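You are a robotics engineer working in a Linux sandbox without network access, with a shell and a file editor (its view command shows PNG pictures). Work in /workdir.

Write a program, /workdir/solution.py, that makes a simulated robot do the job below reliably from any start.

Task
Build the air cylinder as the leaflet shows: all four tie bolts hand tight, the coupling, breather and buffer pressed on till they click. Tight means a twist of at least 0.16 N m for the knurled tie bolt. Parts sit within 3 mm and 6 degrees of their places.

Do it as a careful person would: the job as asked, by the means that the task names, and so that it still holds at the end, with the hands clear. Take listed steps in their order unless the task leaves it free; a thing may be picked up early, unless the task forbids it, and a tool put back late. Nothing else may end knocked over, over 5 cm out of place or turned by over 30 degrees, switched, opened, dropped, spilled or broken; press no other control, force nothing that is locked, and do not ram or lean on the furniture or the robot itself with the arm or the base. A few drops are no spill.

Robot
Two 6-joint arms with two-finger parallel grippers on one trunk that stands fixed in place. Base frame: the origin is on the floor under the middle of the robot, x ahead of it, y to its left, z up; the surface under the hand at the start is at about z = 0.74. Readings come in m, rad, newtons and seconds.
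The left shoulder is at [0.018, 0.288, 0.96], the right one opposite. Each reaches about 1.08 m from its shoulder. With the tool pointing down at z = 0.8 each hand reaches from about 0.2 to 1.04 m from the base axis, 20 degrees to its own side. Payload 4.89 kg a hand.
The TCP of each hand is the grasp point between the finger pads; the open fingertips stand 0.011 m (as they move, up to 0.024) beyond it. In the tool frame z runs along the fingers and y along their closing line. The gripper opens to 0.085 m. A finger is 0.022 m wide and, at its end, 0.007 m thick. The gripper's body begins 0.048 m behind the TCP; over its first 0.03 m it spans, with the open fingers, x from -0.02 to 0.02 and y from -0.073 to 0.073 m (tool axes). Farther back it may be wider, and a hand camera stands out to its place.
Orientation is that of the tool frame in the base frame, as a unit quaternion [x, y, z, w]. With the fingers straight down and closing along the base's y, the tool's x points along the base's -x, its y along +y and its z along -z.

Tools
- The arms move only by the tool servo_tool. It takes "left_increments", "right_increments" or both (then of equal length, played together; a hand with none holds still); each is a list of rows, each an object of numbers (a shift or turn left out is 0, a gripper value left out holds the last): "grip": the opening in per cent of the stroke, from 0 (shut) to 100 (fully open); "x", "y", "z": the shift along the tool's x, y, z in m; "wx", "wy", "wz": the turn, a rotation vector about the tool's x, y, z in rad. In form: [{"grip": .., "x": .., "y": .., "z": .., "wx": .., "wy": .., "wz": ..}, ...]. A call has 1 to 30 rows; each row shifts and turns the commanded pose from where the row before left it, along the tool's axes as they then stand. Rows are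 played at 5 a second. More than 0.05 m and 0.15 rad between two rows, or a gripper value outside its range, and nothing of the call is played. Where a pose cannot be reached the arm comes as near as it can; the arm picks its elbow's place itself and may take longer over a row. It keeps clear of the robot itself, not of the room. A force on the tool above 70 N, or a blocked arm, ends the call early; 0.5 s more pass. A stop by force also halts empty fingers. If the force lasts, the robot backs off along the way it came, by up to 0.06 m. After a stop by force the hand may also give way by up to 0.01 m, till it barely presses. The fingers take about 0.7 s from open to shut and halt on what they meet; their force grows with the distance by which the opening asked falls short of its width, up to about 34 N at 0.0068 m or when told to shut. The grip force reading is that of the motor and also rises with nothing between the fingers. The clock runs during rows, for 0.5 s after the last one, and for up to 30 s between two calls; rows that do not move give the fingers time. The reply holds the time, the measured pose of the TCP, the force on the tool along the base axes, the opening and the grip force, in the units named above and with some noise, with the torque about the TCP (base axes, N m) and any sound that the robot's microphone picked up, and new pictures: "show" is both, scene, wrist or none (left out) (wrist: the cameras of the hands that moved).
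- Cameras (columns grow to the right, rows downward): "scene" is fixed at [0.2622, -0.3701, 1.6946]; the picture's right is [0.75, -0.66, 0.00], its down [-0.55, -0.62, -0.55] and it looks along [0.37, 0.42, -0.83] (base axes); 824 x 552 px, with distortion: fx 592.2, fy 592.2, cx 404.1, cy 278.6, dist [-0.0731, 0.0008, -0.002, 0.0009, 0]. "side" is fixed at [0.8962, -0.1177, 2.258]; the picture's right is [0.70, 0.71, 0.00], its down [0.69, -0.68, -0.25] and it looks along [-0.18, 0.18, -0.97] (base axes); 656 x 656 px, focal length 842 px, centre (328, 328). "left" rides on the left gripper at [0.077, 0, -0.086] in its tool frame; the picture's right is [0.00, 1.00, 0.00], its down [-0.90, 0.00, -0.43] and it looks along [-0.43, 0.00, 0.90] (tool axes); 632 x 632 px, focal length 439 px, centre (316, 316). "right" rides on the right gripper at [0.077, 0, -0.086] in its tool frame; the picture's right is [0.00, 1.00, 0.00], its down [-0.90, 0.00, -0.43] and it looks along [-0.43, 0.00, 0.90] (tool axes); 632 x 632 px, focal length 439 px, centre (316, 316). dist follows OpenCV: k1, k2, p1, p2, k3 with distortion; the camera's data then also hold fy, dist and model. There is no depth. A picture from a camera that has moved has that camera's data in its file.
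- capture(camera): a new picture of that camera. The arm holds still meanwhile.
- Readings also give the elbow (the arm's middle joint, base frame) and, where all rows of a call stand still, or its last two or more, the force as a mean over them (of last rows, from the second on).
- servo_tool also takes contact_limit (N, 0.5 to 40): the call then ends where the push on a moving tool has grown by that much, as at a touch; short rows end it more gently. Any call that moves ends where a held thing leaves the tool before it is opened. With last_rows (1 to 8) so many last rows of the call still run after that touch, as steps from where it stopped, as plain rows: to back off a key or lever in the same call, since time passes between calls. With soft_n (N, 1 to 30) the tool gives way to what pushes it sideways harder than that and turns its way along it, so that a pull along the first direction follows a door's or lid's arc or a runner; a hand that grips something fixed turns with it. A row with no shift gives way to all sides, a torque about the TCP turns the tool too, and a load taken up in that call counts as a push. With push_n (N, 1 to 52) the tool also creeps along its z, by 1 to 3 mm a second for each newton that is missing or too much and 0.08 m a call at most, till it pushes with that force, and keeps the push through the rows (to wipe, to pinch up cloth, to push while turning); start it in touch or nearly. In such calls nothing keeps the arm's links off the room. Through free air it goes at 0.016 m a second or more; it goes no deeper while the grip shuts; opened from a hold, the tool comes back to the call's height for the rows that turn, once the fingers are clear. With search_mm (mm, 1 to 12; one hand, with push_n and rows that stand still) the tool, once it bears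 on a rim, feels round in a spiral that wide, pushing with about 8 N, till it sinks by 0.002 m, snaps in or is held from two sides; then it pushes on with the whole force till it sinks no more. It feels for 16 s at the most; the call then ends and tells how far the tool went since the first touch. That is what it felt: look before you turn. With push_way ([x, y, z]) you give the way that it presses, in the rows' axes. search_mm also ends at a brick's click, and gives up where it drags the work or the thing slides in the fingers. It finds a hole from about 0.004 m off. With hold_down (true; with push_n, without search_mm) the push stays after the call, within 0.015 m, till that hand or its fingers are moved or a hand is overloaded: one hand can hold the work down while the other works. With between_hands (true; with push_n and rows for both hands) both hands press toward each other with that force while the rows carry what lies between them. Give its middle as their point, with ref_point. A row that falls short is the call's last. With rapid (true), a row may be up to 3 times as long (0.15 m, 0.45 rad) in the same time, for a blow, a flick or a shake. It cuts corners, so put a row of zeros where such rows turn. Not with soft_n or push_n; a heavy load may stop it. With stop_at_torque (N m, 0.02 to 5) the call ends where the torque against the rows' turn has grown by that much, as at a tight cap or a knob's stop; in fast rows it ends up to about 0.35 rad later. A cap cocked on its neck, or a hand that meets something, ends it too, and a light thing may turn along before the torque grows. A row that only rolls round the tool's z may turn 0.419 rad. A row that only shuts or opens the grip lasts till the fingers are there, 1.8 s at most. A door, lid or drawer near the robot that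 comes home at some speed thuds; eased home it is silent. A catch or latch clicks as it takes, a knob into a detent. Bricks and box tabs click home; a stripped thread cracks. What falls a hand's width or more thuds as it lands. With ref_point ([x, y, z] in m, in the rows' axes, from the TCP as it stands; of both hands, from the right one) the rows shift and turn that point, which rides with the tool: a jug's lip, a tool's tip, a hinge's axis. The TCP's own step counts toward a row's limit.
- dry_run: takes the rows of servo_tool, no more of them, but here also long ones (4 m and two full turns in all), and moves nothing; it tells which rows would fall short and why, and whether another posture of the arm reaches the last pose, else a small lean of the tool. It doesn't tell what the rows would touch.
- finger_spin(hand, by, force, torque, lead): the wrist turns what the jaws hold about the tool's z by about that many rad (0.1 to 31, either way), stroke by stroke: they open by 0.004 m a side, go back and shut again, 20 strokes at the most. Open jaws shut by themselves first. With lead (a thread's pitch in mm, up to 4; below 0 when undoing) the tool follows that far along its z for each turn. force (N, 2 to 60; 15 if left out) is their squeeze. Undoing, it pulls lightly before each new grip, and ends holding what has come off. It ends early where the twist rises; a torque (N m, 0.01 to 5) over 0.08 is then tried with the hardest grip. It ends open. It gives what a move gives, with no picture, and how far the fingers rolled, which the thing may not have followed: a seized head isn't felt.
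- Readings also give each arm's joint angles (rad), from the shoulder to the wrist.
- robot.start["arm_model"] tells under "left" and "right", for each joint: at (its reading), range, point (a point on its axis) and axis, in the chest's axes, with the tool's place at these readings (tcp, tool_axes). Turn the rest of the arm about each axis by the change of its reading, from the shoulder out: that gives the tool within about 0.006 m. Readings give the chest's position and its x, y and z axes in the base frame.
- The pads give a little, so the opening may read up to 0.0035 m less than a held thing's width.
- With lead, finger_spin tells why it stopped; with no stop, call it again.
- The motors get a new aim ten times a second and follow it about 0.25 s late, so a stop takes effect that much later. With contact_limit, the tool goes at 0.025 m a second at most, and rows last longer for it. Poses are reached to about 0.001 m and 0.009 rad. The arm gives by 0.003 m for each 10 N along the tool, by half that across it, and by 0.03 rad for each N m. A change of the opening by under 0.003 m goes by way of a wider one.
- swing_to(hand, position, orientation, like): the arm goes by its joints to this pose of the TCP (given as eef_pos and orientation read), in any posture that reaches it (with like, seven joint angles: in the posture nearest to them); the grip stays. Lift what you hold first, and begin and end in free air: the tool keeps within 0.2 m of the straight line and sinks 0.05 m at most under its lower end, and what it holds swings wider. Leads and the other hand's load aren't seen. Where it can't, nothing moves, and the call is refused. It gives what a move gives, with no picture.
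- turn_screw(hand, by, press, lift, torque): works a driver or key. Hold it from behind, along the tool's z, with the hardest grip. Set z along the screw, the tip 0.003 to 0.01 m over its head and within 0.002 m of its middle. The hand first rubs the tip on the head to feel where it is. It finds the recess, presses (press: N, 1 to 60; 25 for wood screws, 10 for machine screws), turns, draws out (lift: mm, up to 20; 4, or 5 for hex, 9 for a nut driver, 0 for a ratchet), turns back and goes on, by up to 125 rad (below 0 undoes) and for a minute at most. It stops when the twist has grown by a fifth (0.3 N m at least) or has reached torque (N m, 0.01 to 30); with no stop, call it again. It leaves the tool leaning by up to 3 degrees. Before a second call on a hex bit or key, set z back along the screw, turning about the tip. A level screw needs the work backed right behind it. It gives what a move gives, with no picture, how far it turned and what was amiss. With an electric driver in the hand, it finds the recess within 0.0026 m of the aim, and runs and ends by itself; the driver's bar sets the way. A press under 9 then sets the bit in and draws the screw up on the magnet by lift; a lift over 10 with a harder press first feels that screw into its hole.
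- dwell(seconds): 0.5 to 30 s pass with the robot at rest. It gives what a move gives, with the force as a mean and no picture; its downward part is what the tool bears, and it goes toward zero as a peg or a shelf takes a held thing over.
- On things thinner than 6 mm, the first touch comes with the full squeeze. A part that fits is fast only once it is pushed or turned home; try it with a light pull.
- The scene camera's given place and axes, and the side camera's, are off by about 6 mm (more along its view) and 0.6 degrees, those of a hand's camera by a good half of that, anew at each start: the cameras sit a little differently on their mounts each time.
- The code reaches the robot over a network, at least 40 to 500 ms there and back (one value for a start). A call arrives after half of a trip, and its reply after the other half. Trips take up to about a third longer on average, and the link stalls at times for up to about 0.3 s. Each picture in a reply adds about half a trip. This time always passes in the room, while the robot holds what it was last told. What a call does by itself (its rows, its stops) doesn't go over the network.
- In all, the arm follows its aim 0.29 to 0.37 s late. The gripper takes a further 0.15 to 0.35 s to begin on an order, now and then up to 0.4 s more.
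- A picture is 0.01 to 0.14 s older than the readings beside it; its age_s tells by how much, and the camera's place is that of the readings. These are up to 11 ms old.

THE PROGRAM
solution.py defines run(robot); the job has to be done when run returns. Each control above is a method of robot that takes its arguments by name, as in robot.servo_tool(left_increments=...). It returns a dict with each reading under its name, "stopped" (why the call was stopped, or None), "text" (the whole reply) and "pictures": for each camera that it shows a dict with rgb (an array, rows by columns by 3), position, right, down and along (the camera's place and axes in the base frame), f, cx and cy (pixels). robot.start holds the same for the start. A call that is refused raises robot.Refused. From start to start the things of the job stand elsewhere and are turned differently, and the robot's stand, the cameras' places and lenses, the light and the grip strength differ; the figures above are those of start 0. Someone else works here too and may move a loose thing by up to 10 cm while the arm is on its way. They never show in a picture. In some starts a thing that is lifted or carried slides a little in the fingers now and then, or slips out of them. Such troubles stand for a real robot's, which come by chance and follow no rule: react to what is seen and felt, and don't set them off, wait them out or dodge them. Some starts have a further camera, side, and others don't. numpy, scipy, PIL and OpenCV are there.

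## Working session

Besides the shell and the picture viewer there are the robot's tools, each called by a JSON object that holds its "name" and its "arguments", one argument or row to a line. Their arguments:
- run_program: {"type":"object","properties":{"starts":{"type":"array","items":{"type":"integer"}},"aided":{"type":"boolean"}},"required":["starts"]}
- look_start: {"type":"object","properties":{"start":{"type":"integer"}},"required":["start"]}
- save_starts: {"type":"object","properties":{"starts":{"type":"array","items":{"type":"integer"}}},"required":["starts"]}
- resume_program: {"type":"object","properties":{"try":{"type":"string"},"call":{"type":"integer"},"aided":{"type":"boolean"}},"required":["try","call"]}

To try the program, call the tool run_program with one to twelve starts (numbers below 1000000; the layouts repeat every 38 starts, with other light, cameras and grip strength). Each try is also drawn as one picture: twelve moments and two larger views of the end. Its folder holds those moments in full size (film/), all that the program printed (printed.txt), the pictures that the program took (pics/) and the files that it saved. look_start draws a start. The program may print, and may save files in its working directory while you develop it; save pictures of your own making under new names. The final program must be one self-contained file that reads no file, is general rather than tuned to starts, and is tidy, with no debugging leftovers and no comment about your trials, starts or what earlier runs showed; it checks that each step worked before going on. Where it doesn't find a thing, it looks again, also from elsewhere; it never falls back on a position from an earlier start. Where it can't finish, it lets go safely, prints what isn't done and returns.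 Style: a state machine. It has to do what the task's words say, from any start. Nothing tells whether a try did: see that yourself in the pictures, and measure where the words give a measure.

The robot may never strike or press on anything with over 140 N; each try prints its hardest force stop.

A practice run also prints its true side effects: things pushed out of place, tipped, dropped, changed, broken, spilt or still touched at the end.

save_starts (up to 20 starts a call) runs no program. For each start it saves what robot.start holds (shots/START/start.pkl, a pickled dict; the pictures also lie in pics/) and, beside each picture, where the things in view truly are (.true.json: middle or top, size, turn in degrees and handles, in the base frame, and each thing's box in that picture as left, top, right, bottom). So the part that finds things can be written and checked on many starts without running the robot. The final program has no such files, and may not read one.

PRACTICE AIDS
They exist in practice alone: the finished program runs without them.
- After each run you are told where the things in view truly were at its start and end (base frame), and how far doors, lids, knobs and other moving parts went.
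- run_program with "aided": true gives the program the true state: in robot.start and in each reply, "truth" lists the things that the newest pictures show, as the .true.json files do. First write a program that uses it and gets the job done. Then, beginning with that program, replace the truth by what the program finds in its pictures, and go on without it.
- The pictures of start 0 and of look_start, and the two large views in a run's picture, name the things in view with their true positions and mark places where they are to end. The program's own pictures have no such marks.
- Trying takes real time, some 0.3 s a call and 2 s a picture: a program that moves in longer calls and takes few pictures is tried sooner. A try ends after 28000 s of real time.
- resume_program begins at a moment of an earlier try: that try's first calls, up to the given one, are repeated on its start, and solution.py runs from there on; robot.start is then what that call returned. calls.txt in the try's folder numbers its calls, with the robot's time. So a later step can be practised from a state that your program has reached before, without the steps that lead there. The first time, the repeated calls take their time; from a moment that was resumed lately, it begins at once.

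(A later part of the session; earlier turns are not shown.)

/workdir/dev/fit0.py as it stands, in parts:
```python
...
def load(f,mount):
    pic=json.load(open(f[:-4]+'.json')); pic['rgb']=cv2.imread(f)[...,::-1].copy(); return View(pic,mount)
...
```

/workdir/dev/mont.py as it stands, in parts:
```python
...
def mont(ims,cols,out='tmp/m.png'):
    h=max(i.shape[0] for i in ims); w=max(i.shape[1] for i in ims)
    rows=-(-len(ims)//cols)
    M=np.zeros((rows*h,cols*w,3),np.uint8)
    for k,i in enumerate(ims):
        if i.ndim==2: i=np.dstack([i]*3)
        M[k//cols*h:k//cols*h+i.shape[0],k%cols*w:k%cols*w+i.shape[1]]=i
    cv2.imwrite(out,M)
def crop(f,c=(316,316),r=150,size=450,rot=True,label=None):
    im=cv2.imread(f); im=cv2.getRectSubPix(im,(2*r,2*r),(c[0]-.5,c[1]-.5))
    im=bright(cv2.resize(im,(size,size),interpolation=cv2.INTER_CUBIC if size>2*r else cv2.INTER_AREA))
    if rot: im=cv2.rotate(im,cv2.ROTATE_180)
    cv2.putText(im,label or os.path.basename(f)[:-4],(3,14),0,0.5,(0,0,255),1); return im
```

View /workdir/tmp/m.png

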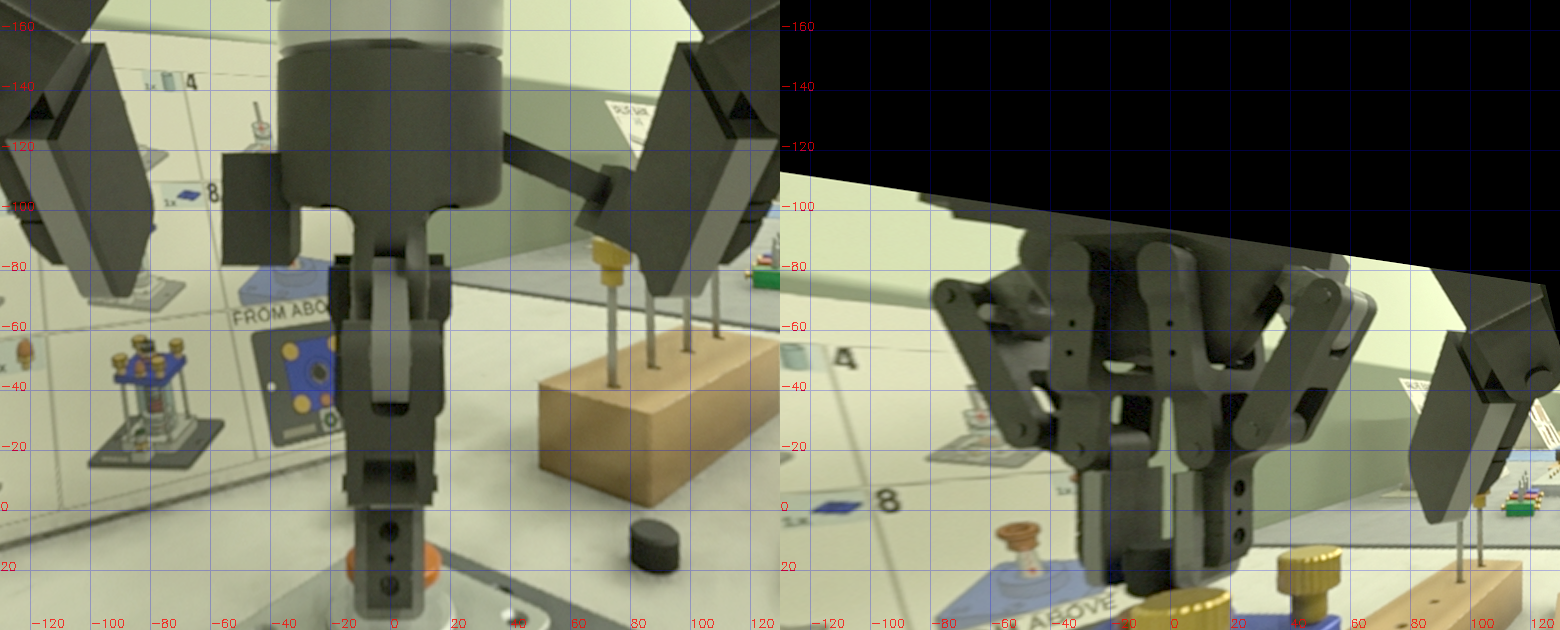

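```bash
cd /workdir; ls; ls dev runs; cat dev/xlib.py; cat dev/ylib.py
```

```text
dev
lg
pics
runs
shots
solution.py
start0
tmp
dev:
exp1.py
fit0.py
fit1.py
fit2.py
hand.py
mont.py
prof.py
sh.py
xlib.py
ylib.py

runs:
003_start0
004_start0
005_start0
006_start0
007_start0
008_start0
009_start0
010_start0
011_start0
012_start0
013_start0
import numpy as np, cv2, json, pickle
from scipy.spatial.transform import Rotation as Rot
DOWN = np.diag([-1.0, 1.0, -1.0])
def rz(a): return Rot.from_rotvec([0,0,a]).as_matrix()
def ry(a): return Rot.from_rotvec([0,a,0]).as_matrix()
def rx(a): return Rot.from_rotvec([a,0,0]).as_matrix()
class X:
    def __init__(s, robot):
        s.r = robot; s.last = robot.start
    def pose(s, h):
        return np.array(s.last[h+'_eef_pos']), Rot.from_quat(s.last[h+'_orientation']).as_matrix()
    def rows(s, h, p, R=None, grip=None, step=0.04, turn=0.13):
        p0, R0 = s.pose(h); R = R0 if R is None else R
        p = np.array(p, float)
        w = Rot.from_matrix(R0.T@R).as_rotvec()
        n = int(max(1, np.ceil(np.linalg.norm(p-p0)/step), np.ceil(np.linalg.norm(w)/turn)))
        out=[]
        for i in range(n):
            Ri = R0@Rot.from_rotvec(w*i/n).as_matrix()
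            d = Ri.T@(p-p0)/n
            r = dict(zip(('x','y','z','wx','wy','wz'), map(float,[*d,*(w/n)])))
            if grip is not None: r['grip']=grip
            out.append(r)
        return out
    def servo(s, h, rows, **k):
        s.last = s.r.servo_tool(**{h+'_increments':rows}, **k); return s.last
    def go(s, h, p, R=None, grip=None, step=0.04, turn=0.13, **k):
        rows = s.rows(h,p,R,grip,step,turn)
        for i in range(0,len(rows),30):
            s.servo(h, rows[i:i+30], **k)
            if s.last['stopped']: break
        s.rep(h, 'go %s'%np.round(p,4))
        return s.last
    def rep(s,h,tag=''):
        l=s.last
        extra=[x for x in l['text'].split('\n') if not x.startswith(('left_','right_','chest','t:'))]
        print(tag,'t',l['t'],l[h+'_eef_pos'],l[h+'_orientation'],'F',l[h+'_wrist_force'],'T',l[h+'_wrist_torque'],'gap',l[h+'_finger_gap'],l[h+'_finger_force'],l['stopped'],extra)
    def cap(s,c):
        r=s.r.capture(camera=c)
        return r['pictures'][c]
def ik(h,p,R):
    s=-1 if h=='left' else 1
    z=R[:,2]; w=np.array(p)-0.242*z-np.array([0.06,-s*0.42,0.96])
    phi=np.arctan2(w[1],w[0])-np.arcsin(s*0.134/np.hypot(*w[:2]))
    e=np.array([np.cos(phi),np.sin(phi),0]); n=np.array([-e[1],e[0],0])
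    d=np.cross(z,n); d/=np.linalg.norm(d); w=w-0.1*d
    L=np.hypot(w@e,w[2])
    q3=np.arccos(np.clip((L*L-.425**2-.392**2)/(2*.425*.392),-1,1))
    q6=np.arctan2(np.cross(d,-R[:,0])@z,-d@R[:,0])
    return L,phi,q3,q6*s
CAM=np.array([0.077,0,-0.086]); AL=np.array([-0.431,0,0.902])
import numpy as np, cv2, json, pickle
from scipy.spatial.transform import Rotation as Rot
np.set_printoptions(suppress=True,precision=1,linewidth=200)
DOWN = np.diag([-1.0, 1.0, -1.0]); UP=np.array([0,0,1.])
def rz(a): return Rot.from_rotvec([0,0,np.radians(a)]).as_matrix()
def ry(a): return Rot.from_rotvec([0,np.radians(a),0]).as_matrix()
def att(az,tilt=0): return rz(az)@ry(-tilt)@DOWN
CAM=np.array([77,0,-86.]); AL=np.array([-0.431,0,0.902])
LOG=open('log.txt','w',buffering=1)
def log(*a): print(*a,file=LOG)
def tip(g): return np.interp(g,[0,10,21,35,51,70,85],[24,24.2,24.1,23.2,20.8,16,11])
class A:
    def __init__(s,robot,h):
        s.r=robot; s.h=h; s.take(robot.start); s.p,s.R=s.mp.copy(),s.mR.copy()
    def take(s,l,tag=None):
        h=s.h; s.l=l; s.mp=np.array(l[h+'_eef_pos'])*1000; s.mR=Rot.from_quat(l[h+'_orientation']).as_matrix()
        s.F=np.array(l[h+'_wrist_force']); s.gap=l[h+'_finger_gap']*1000
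        s.extra=[x[:230] for x in l['text'].split('\n') if not x.startswith(('left_','right_','chest','t:')) and 'allow a turn' not in x]
        if tag or s.extra: log(' ',h[0],tag,l['t'],s.mp,'F',s.F,'Tz',l[h+'_wrist_torque'][2],'gap %.1f'%s.gap,l[h+'_finger_force'],s.extra or '')
        return l
    def servo(s,rows,tag=None,**k): return s.take(s.r.servo_tool(**{s.h+'_increments':rows},**k),tag)
    def go(s,p,R=None,grip=None,step=40,ease=True,tag=None,**k):
        p=np.array(p,float); R=s.R if R is None else R
        w=Rot.from_matrix(s.R.T@R).as_rotvec(); L=max(np.linalg.norm(p-s.p),np.linalg.norm(w)*300,1e-6)
        tail=[]
        if ease and step>4:
            for d in (0.5,0.5,1,1,2,4,10):
                if sum(tail)+d<L: tail.insert(0,d)
        n=int(np.ceil((L-sum(tail))/step)); ds=np.array([(L-sum(tail))/n]*n+tail)/L
        rows=[];a=0
        for d in ds:
            Ri=s.R@Rot.from_rotvec(w*a).as_matrix(); a+=d
            rows.append(dict(zip(('x','y','z','wx','wy','wz'),map(float,[*(Ri.T@(p-s.p)*d/1000),*(w*d)]))))
        if grip is not None: rows[0]['grip']=grip/0.85
        show=k.pop('show','none')
        for i in range(0,len(rows),30): s.servo(rows[i:i+30],tag,**k,show=show if i+30>=len(rows) else 'none')
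        s.R=R
        if s.l['stopped'] or 'out of reach' in s.l['text']: s.p=s.mp.copy()
        else: s.p=p+(s.mp-p)*(0.6 if L>100 else 0.1)*(np.linalg.norm(s.F)<3)
        if Rot.from_matrix(R.T@s.mR).magnitude()>0.02: s.R=s.mR
    def grip(s,g,**k): s.servo([{'grip':g/0.85},{},{}],'grip',**k)
    def push(s,n,rows=8,**k):
        s.servo([{}]*rows,'push %s %s'%(n,k),push_n=n,push_way=list(map(float,s.R.T@-UP)),**k); s.p=s.mp.copy()
    def look(s,t,d,el,az,**k):
        R=att(az,64.5-el); s.go(np.array(t)-R@AL*d-R@CAM,R,**k)
SHOTS=[]
def shot(robot,cam,tag,name=None):
    r=robot.capture(camera=cam); SHOTS.append((tag,cam,r['pictures'][cam],r.get('truth')))
    pickle.dump(SHOTS,open('shots.pkl','wb'))
    T=r.get('truth') or []
    if isinstance(T,dict): T=T.get('things',T)
    out=[t for t in T if name and t['name'].split()[-1]==name]
    for t in out: log('   truth',tag,t['name'],t['centre'],t['foot_top_z'],'yaw',t['yaw'],'tilt',t['tilt'])
    return out
```

```bash
cd /workdir; cat dev/exp1.py; cat dev/fit0.py; cat dev/mont.py; cat dev/sh.py; cat lg
```

```text
def setup(robot):
    global L,R,C,job,park
    L,R=A(robot,'left'),A(robot,'right')
    C=np.array([805.,50])
    def park(a): a.go([a.p[0],a.p[1],max(a.p[2],960)]); a.go([560,400 if a is L else -400,1000],DOWN,grip=85)
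    def job(a,name,xy,foot,hold,w,txy,seat,enter,az0,az1,push=0,drop=None,tilt=0,op=8,v=20,held=False):
        log('==',name); o=L if a is R else R
        park(o)
        if xy is None:
            t=(shot(robot,'side','find',name) or shot(robot,'scene','find',name))[0]; xy=np.array(t['centre'][:2])*1000
            if name=='head': az0=az1+t['yaw']+90
        off=np.array([0,0,hold])-att(az0,tilt)[:,2]*tip(w); o2=rz(az1-az0)@off
        if not held: a.go([*xy,920]+off,att(az0,tilt),grip=min(85,w+22)); a.go([*xy,foot+45]+off); shot(robot,a.h,name+'_over',name)
        if not held: a.go([*xy,foot]+off,step=10,tag='at'); a.grip(0)
        if not held: a.go([*xy,foot+40]+off,step=10); shot(robot,a.h,name+'_lift',name)
        z=max(900,enter+20)
        a.go([*xy,z]+off,step=v); a.go([*txy,z]+o2,att(az1,tilt),step=v)
        if a.gap<2: raise SystemExit
        a.go([*txy,enter+5]+o2,step=20,tag='hover')
        o.look([*C,850],260,22,50 if o is R else -50)
        shot(robot,a.h,name+'_hover',name); shot(robot,o.h,name+'_obs')
        a.go([*txy,(drop or seat-2)]+o2,step=3,contact_limit=5,tag='down; seat tcp %.1f'%(seat+o2[2]))
        if a.mp[2]>(drop or seat)+o2[2]+2.5 and not push:
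            shot(robot,o.h,name+'_stuck',name); a.push(8,search_mm=3)
            a.go([*a.p[:2],(drop or seat-2)+o2[2]],step=3,contact_limit=5,tag='down2')
        if push:
            shot(robot,o.h,name+'_touch',name)
            for n in (6,10,14,18,24,32):
                a.push(n)
                if 'heard' in a.l['text']: break
        a.grip(w+op); a.go(a.p+[0,0,50],step=15); shot(robot,a.h,name+'_done',name); shot(robot,o.h,name+'_doneobs')
        a.go([*a.p[:2],max(960,a.p[2])])
import sys; sys.path.insert(0,'dev')
from mont import *
import pickle,json
from scipy.optimize import least_squares
from scipy.spatial.transform import Rotation as Rot
class View:
    def __init__(s,pic,mount):
        s.rgb=pic['rgb']; s.im=s.rgb.astype(np.float32); s.mount=mount
        s.p0=np.array(pic['position'])*1000; s.R0=Rot.from_matrix(np.array([pic['right'],pic['down'],pic['along']]).T).as_matrix()
        s.f=pic['f']; s.c=np.array([pic['cx'],pic['cy']])-0.5
    def pose(s):
        return s.p0+s.R0@s.mount[:3], s.R0@Rot.from_rotvec(s.mount[3:6]/1000).as_matrix()
    def proj(s,P):
        p,R=s.pose(); q=(P-p)@R; u=q[...,:2]/q[...,2:]
        u=u*(1+s.mount[6]/1000+s.mount[7]/1000*(u**2).sum(-1,keepdims=True))
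        return u*s.f+s.c
    def onz(s,uv,z):
        p,R=s.pose(); d=R@np.r_[(np.array(uv)-s.c)/s.f,1]; return p+d*(z-p[2])/d[2]
def load(f,mount):
    pic=json.load(open(f[:-4]+'.json')); pic['rgb']=cv2.imread(f)[...,::-1].copy(); return View(pic,mount)
def box(x0,x1,y0,y1,z0,z1,r,ch=0.5):
    out=[]
    for z,i in((z0,0),(z1-ch,0),(z1,ch)):
        for k,(cx,cy) in enumerate([(x1-r,y1-r),(x0+r,y1-r),(x0+r,y0+r),(x1-r,y0+r)]):
            a=np.linspace(0,np.pi/2,5)+k*np.pi/2
            out+=[[cx+(r-i)*np.cos(t),cy+(r-i)*np.sin(t),z] for t in a]
    return np.array(out)
def outline(v,solids,groups,step=3):
    H=[];U=[]
    for S in solids:
        u=v.proj(S); U.append(u); H.append(cv2.convexHull(u.astype(np.float32),returnPoints=False)[:,0])
    out=[]
    for k,(u,h) in enumerate(zip(U,H)):
        a,b=h,np.roll(h,-1); d=u[b]-u[a]; L=np.linalg.norm(d,axis=1); c=np.r_[0,np.cumsum(L)]
        t=np.arange(0,c[-1],step); i=np.searchsorted(c,t,'right')-1; w=(t-c[i])/L[i]
        q=u[a[i]]+d[i]*w[:,None]; n=np.c_[d[i,1],-d[i,0]]/L[i,None]
        ok=np.ones(len(q),bool)
        for j in range(len(U)):
            if j==k: continue
            poly=U[j][H[j]].astype(np.float32)
            dd=np.array([cv2.pointPolygonTest(poly,tuple(map(float,x)),True) for x in q])
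            ok&=(dd<-4) if groups[j]>=groups[k] else (dd>4)
        out.append((a[i][ok],b[i][ok],w[ok],q[ok],n[ok]))
    return out
def search(v,q,n,r,pol):
    t=np.arange(-r-1,r+1.01,0.5); P=(q[:,None]+n[:,None]*t[:,None]).astype(np.float32)
    g=cv2.remap(cv2.GaussianBlur(v.im,(0,0),0.7),P[...,0],P[...,1],cv2.INTER_CUBIC)
    d=g[:,2:]-g[:,:-2]; s=-d.sum(-1)*pol if pol else np.abs(d).sum(-1)
    i=s[:,1:-1].argmax(1)+1; k=np.arange(len(q)); a,b,c=s[k,i-1],s[k,i],s[k,i+1]
    ok=(b>=a)&(b>=c)&(b>10); off=t[i+1]+0.25*(a-c)/np.minimum(a-2*b+c,-1e-6)
    ok&=(q>8).all(1)&(q<624).all(1)&~((q[:,1]>380)&(np.abs(q[:,0]-316)>135))&(q[:,1]<600)
    return q+n*off[:,None],ok
def base(d):
    return [box(d[0],d[1],-d[2],d[2],0,d[3],d[4]),box(d[10],d[11],d[12],d[13],d[3]+0.2,d[3]+0.21,0.01,0),box(-d[5],d[5],-d[5],d[5],d[3],d[6],d[7]),box(d[8],-38,-d[9],d[9],d[3],d[14],3)]
if __name__=='__main__':
    log=pickle.load(open('runs/005_start0/cal.pkl','rb'))
    for hand in('right','left'):
      for intr in (0,1):
        m=np.zeros(8); V=[View(l['pictures'][h],m) for h,l in log if h==hand]
        if hand=='right' and not intr:
            v=V[0]
            for nm,uv,z in [('plate',(390,72),740),('plate',(390,666),750),('lab',(505,124),750),('lab',(725,173),750),('port',(392,193),766),('pf',(392,101),750),('h',(220,326),766),('h',(537,605),766)]: print(nm,v.onz(np.array(uv)/2.5+165.7,z)-[800,50,740])
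            d0=np.array([-65,65,75,10,8,40,26,6,-65,12,-58,-49,20,60,26.])
        x=np.r_[np.zeros(8),800,50,740,0,d0]
        def world(x):
            R=Rot.from_rotvec([0,0,x[11]/1000]).as_matrix(); return [S@R.T+x[8:11] for S in base(x[12:])]
        for r in (14,10,6,3,2,2):
            m[:]=x[:8]; obs=[]
            for v in V:
                o=[]
                for k,(a,b,w,q,n) in enumerate(outline(v,world(x),[0,1,1,1])):
                    if len(q)==0: continue
                    e,ok=search(v,q,n,r,[-1,1,1,1][k]); o.append((k,a[ok],b[ok],w[ok],e[ok],n[ok]))
                obs.append(o)
            def res(x,split=False):
                m[:]=x[:8]; W=world(x); out=[]
                for v,o in zip(V,obs):
                    rr=[]
                    for k,a,b,w,e,n in o:
                        u=v.proj(W[k]); rr.append(((u[a]*(1-w[:,None])+u[b]*w[:,None]-e)*n).sum(1))
                    out.append(np.concatenate(rr))
                return out if split else np.concatenate(out+[x[6:8]*(0.001 if intr and r<5 else 100),x[6:8].repeat(500)*(0 if intr and r<5 else 3),(x[12:]-d0)*0.1])
            x=least_squares(res,x,loss='soft_l1',f_scale=r/8).x
        np.set_printoptions(suppress=True,precision=2,linewidth=200)
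        print(hand,x[:8],x[8:12],x[12:]); print(np.array([np.median(np.abs(r)) for r in res(x,True)]))
        d0=x[12:].copy()
        if not intr: np.save(f'tmp/mount_{hand}.npy',x[:8])
import cv2,glob,numpy as np,sys,os
def bright(im,g=0.6):
    im=im.astype(np.float32)/255
    return (np.clip(im*1.3,0,1)**g*255).astype(np.uint8)
def mont(ims,cols,out='tmp/m.png'):
    h=max(i.shape[0] for i in ims); w=max(i.shape[1] for i in ims)
    rows=-(-len(ims)//cols)
    M=np.zeros((rows*h,cols*w,3),np.uint8)
    for k,i in enumerate(ims):
        if i.ndim==2: i=np.dstack([i]*3)
        M[k//cols*h:k//cols*h+i.shape[0],k%cols*w:k%cols*w+i.shape[1]]=i
    cv2.imwrite(out,M)
def crop(f,c=(316,316),r=150,size=450,rot=True,label=None):
    im=cv2.imread(f); im=cv2.getRectSubPix(im,(2*r,2*r),(c[0]-.5,c[1]-.5))
    im=bright(cv2.resize(im,(size,size),interpolation=cv2.INTER_CUBIC if size>2*r else cv2.INTER_AREA))
    if rot: im=cv2.rotate(im,cv2.ROTATE_180)
    cv2.putText(im,label or os.path.basename(f)[:-4],(3,14),0,0.5,(0,0,255),1); return im
from mont import *
import pickle
def show(run,tags,cols=4,size=480):
    S={s[0]:s for s in pickle.load(open(run+'/shots.pkl','rb'))}
    ims=[]
    for t in tags:
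        t,c,r=(t,(316,316),316) if isinstance(t,str) else t
        im=cv2.getRectSubPix(S[t][2]['rgb'][...,::-1].copy(),(2*r,2*r),(c[0]-.5,c[1]-.5))
        im=cv2.rotate(bright(cv2.resize(im,(size,size),interpolation=cv2.INTER_CUBIC if size>2*r else cv2.INTER_AREA)),cv2.ROTATE_180); cv2.putText(im,t,(3,14),0,0.5,(0,0,255),1); ims.append(im)
    mont(ims,cols)
#!/bin/bash
d=$(ls -d runs/* | tail -1); echo $d; cut -c1-330 $d/log.txt | sed 's/the force on the tool changed by as much as was asked; the commanded pose now lies on the row.s line, as far along as the tool got/CONTACT/'; tail -1 $d/calls.txt
```

View /workdir/start0/pics/000_side.png

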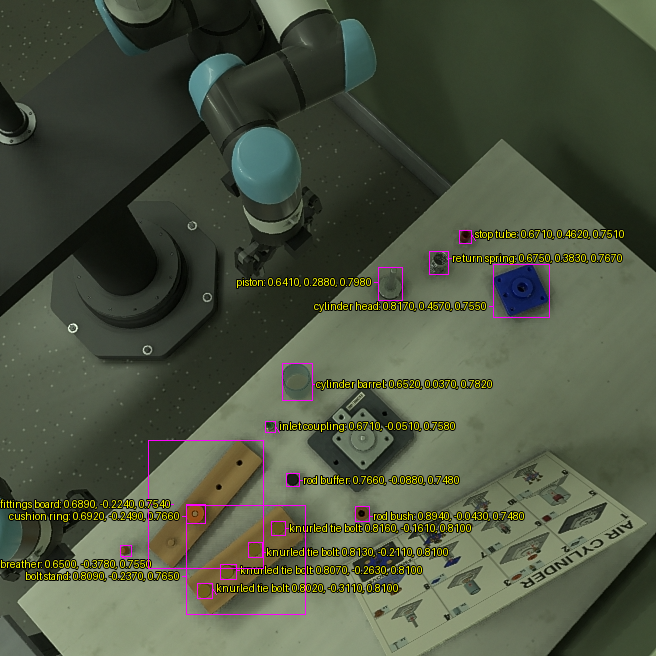

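```bash
cd /workdir; ls runs/004_start0/pics | head -60; python -c "
import pickle
for r in ['007','010','011','012','013']:
    S=pickle.load(open(f'runs/{r}_start0/shots.pkl','rb')); print(r,[(s[0],s[1][0]) for s in S])
S=pickle.load(open('runs/010_start0/shots.pkl','rb')); print(S[0][3])
"; cat shots/0/pics/000_side.true.json | head -c 5000
```

```text
000_left.json
000_left.png
000_right.json
000_right.png
000_scene.json
000_scene.png
000_side.json
000_side.png
002_left.json
002_left.png
005_left.json
005_left.png
009_left.json
009_left.png
011_left.json
011_left.png
015_right.json
015_right.png
017_right.json
017_right.png
020_right.json
020_right.png
022_right.json
022_right.png
024_right.json
024_right.png
027_right.json
027_right.png
029_right.json
029_right.png
033_right.json
033_right.png
035_right.json
035_right.png
037_right.json
037_right.png
040_right.json
040_right.png
043_right.json
043_right.png
046_right.json
046_right.png
048_right.json
048_right.png
050_right.json
050_right.png
054_right.json
054_right.png
056_right.json
056_right.png
062_left.json
062_left.png
066_left.json
066_left.png
069_left.json
069_left.png
073_left.json
073_left.png
007 [('ring_over', 'r'), ('ring_at', 'r'), ('ring_lift', 'r'), ('ring_hover', 'r'), ('ring_obs', 'l'), ('ring_done', 'r'), ('ring_doneobs', 'l'), ('coupling_over', 'r'), ('coupling_at', 'r'), ('coupling_lift', 'r'), ('coupling_hover', 'r'), ('coupling_obs', 'l'), ('coupling_touch', 'l'), ('coupling_done', 'r'), ('coupling_doneobs', 'l'), ('barrel_over', 'l'), ('barrel_at', 'l'), ('barrel_lift', 'l'), ('barrel_hover', 'l'), ('barrel_obs', 'r'), ('barrel_done', 'l'), ('barrel_doneobs', 'r'), ('piston_over', 'l'), ('piston_at', 'l'), ('piston_lift', 'l'), ('piston_hover', 'l'), ('piston_obs', 'r'), ('piston_done', 'l'),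 ('piston_doneobs', 'r'), ('tube_over', 'l'), ('tube_at', 'l'), ('tube_lift', 'l'), ('tube_hover', 'l'), ('tube_obs', 'r'), ('tube_done', 'l'), ('tube_doneobs', 'r'), ('spring_over', 'l'), ('spring_at', 'l'), ('spring_lift', 'l'), ('spring_hover', 'l'), ('spring_obs', 'r'), ('spring_done', 'l'), ('spring_doneobs', 'r'), ('head_over', 'l'), ('head_at', 'l'), ('head_lift', 'l'), ('head_hover', 'l'), ('head_obs', 'r'), ('head_stuck', 'r'), ('head_done', 'l'), ('head_doneobs', 'r'), ('bush_over', 'r'), ('bush_at', 'r'), ('bush_lift', 'r'), ('bush_hover', 'r'), ('bush_obs', 'l'), ('bush_done', 'r'), ('bush_doneobs', 'l')]
010 [('head_hover', 'l'), ('head_obs', 'r'), ('head_done', 'l'), ('head_doneobs', 'r'), ('bush_over', 'r'), ('bush_lift', 'r'), ('bush_hover', 'r'), ('bush_obs', 'l'), ('bush_done', 'r'), ('bush_doneobs', 'l'), ('bolt_over', 'r'), ('bolt_lift', 'r'), ('bolt_hover', 'r'), ('bolt_obs', 'l')]
011 [('b0down0', 'l'), ('b0s0', 'l'), ('b0rel', 'l'), ('b0spin0', 'l'), ('b0spin1', 'l'), ('b0spin2', 'l'), ('b0spin3', 'l'), ('b0spin4', 'l'), ('b0spin5', 'l'), ('b1down0', 'l'), ('b1s0', 'l'), ('b1down1', 'l'), ('b1s1', 'l'), ('b1down2', 'l'), ('b1s2', 'l'), ('b1rel', 'l'), ('b1spin0', 'l')]
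012 [('b1hover', 'r'), ('b1obs', 'l'), ('b1rel', 'l'), ('b2hover', 'r'), ('b2obs', 'l'), ('b2rel', 'l'), ('b3hover', 'r'), ('b3obs', 'l'), ('b3rel', 'l'), ('b0spin', 'r'), ('b2spin', 'r'), ('b1spin', 'r'), ('b3spin', 'r'), ('b0spin', 'r'), ('b2spin', 'r'), ('b1spin', 'r'), ('b3spin', 'r'), ('b0spin', 'r'), ('b2spin', 'r'), ('b1spin', 'r'), ('b3spin', 'r')]
013 [('rel', 'l'), ('stroke', 'l'), ('stroke', 'l'), ('stroke', 'l'), ('breather_over', 'r'), ('breather_lift', 'r'), ('breather_hover', 'r'), ('breather_obs', 'l'), ('breather_stuck', 'l'), ('breather_done', 'r'), ('breather_doneobs', 'l'), ('br', 'r'), ('buffer_over', 'r'), ('buffer_lift', 'r'), ('buffer_hover', 'r'), ('buffer_obs', 'l'), ('buffer_touch', 'l'), ('buffer_done', 'r'), ('buffer_doneobs', 'l')]
[{'name': 'cylinder barrel', 'centre': [0.805, 0.05, 0.808], 'size': [0.05, 0.05, 0.085], 'yaw': -174.0, 'tilt': 0, 'foot_top_z': [0.766, 0.851]}, {'name': 'piston', 'centre': [0.805, 0.05, 0.835], 'size': [0.043, 0.043, 0.116], 'yaw': -47.0, 'tilt': 0, 'foot_top_z': [0.777, 0.893]}, {'name': 'return spring', 'centre': [0.806, 0.048, 0.818], 'size': [0.03, 0.03, 0.054], 'yaw': 132.0, 'tilt': 0, 'foot_top_z': [0.791, 0.844]}, {'name': 'cylinder head', 'centre': [0.805, 0.05, 0.913], 'size': [0.08, 0.08, 0.03], 'yaw': -90.0, 'tilt': 0, 'foot_top_z': [0.898, 0.928]}, {'name': 'rod bush', 'centre': [0.894, -0.043, 0.748], 'size': [0.025, 0.025, 0.017], 'yaw': 3.0, 'tilt': 0, 'foot_top_z': [0.74, 0.757]}, {'name': 'knurled tie bolt', 'centre': [0.816, -0.161, 0.81], 'size': [0.022, 0.022, 0.128], 'yaw': -96.0, 'tilt': 1, 'foot_top_z': [0.746, 0.874]}, {'name': 'knurled tie bolt', 'centre': [0.813, -0.211, 0.81], 'size': [0.022, 0.022, 0.128], 'yaw': -96.0, 'tilt': 1, 'foot_top_z': [0.746, 0.874]}, {'name': 'knurled tie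 bolt', 'centre': [0.807, -0.263, 0.81], 'size': [0.022, 0.022, 0.128], 'yaw': -96.0, 'tilt': 1, 'foot_top_z': [0.746, 0.874]}, {'name': 'knurled tie bolt', 'centre': [0.802, -0.311, 0.81], 'size': [0.022, 0.022, 0.128], 'yaw': -96.0, 'tilt': 1, 'foot_top_z': [0.746, 0.874]}, {'name': 'inlet coupling', 'centre': [0.751, 0.05, 0.773], 'size': [0.019, 0.016, 0.036], 'yaw': 160.0, 'tilt': 1, 'foot_top_z': [0.755, 0.791]}, {'name': 'breather', 'centre': [0.65, -0.378, 0.755], 'size': [0.018, 0.016, 0.031], 'yaw': 5.0, 'tilt': 0, 'foot_top_z': [0.74, 0.771]}, {'name': 'rod buffer', 'centre': [0.766, -0.088, 0.748], 'size': [0.022, 0.022, 0.016], 'yaw': -147.0, 'tilt': 0, 'foot_top_z': [0.74, 0.756]}, {'name': 'cylinder base', 'centre': [0.8, 0.05, 0.758], 'size': [0.15, 0.13, 0.036], 'yaw': -90.0, 'tilt': 0, 'foot_top_z': [0.74, 0.776]}, {'name': 'fittings board', 'centre': [0.689, -0.224, 0.754], 'size': [0.24, 0.06, 0.028], 'yaw': -84.0, 'tilt': 0, 'foot_top_z': [0.74, 0.768]}, {'name': 'bolt stand', 'centre': [0.809, -0.237, 0.765], 'size': [0.2, 0.07, 0.05], 'yaw': -96.0, 'tilt': 0, 'foot_top_z': [0.74, 0.79]}, {'name': 'leaflet', 'centre': [1.083, 0.042, 0.873], 'size': [0.42, 0.193, 0.265], 'yaw': -107.0, 'tilt': 0, 'foot_top_z': [0.74, 1.005]}]
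{"time_s": 0.0, "things": [{"name": "cushion ring", "centre": [0.692, -0.249, 0.766], "size": [0.032, 0.032, 0.005], "yaw": -84.0, "tilt": 0, "foot_top_z": [0.764, 0.769], "box": [186, 504, 205, 523]}, {"name": "cylinder barrel", "centre": [0.652, 0.037, 0.782], "size": [0.05, 0.05, 0.085], "yaw": -165.0, "tilt": 0, "foot_top_z": [0.74, 0.825], "box": [282, 363, 312, 400]}, {"name": "piston", "centre": [0.641, 0.288, 0.798], "size": [0.043, 0.043, 0.116], "yaw": -4.0, "tilt": 0, "foot_top_z": [0.74, 0.856], "box": [378, 267, 402, 300]}, {"name": "stop tube", "centre": [0.671, 0.462, 0.751], "size": [0.019, 0.019, 0.022], "yaw": 80.0, "tilt": 0, "foot_top_z": [0.74, 0.762], "box": [459, 230, 471, 243]}, {"name": "return spring", "centre": [0.675, 0.383, 0.767], "size": [0.03, 0.03, 0.054], "yaw": 155.0, "tilt": 0, "foot_top_z": [0.74, 0.793], "box": [429, 251, 448, 274]}, {"name": "cylinder head", "centre": [0.817, 0.457, 0.755], "size": [0.08, 0.08, 0.03], "yaw": -24.0, "tilt": 0, "foot_top_z": [0.74, 0.77], "box": [493, 264, 549, 317]}, {"name": "rod bush", "centre": [0.894, -0.043, 0.748], "size": [0.025, 0.025, 0.017], "yaw": 3.0, "tilt": 0, "foot_top_z": [0.74, 0.757], "box": [355, 506, 369, 521]}, {"name": "knurled tie bolt", "centre": [0.816, -0.161, 0.81], "size": [0.022, 0.022, 0.128], "yaw": -96.0, "tilt": 1, "foot_top_z": [0.746, 0.874], "box": [271, 521, 285, 535]}, {"name": "knurled tie bolt", "centre": [0.813, -0.211, 0.81], "size": [0.022, 0.022, 0.128], "yaw": -96.0, "tilt": 1, "foot_top_z": [0.746, 0.874], "box": [248, 542, 262, 557]}, {"name": "knurled tie bolt", "centre": [0.807, -0.263, 0.81], "size": [0.022, 0.022, 0.128], "yaw": -96.0, "tilt": 1, "foot_top_z": [0.746, 0.874], "box": [220, 564, 236, 579]}, {"name": "knurled tie bolt", "centre": [0.802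, -0.311, 0.81], "size": [0.022, 0.022, 0.128], "yaw": -96.0, "tilt": 1, "foot_top_z": [0.746, 0.874], "box": [197, 583, 212, 598]}, {"name": "inlet coupling", "centre": [0.671, -0.051, 0.758], "size": [0.019, 0.016, 0.036], "yaw": 125.0, "tilt": 0, "foot_top_z": [0.74, 0.776], "box": [265, 421, 275, 432]}, {"name": "breather", "centre": [0.65, -0.378, 0.755], "size": [0.018, 0.016, 0.031], "yaw": 5.0, "tilt": 0, "foot_top_z": [0.74, 0.771], "box": [120, 545, 131, 556]}, {"name": "rod buffer", "centre": [0.766, -0.088, 0.748], "size": [0.022, 0.022, 0.016], "yaw": -147.0, "tilt": 0, "foot_top_z": [0.74, 0.756], "box": [286, 473, 299, 486]}, {"name": "fittings board", "centre": [0.689, -0.224, 0.754], "size": [0.24, 0.06, 0.028], "yaw": -84.0, "tilt": 0, "foot_top_z": [0.74, 0.768], "box": [148, 440, 263, 568]}, {"name": "bolt stand", "centre": [0.809, -0.237, 0.765], "size": [0.2, 0.07, 0.05], "yaw": -96.0, "tilt": 0, "foot_top_z": [0.74, 0.79], "box": [186, 505, 305, 614]}]}
```

```bash
cd /workdir; python -c "
import sys; sys.path.insert(0,'dev')
from mont import *
fs=sorted(glob.glob('runs/004_start0/pics/*.png'))
print(len(fs))
mont([crop(f,r=316,size=400) for f in fs[:20]],5)
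"
```

```text
29
```

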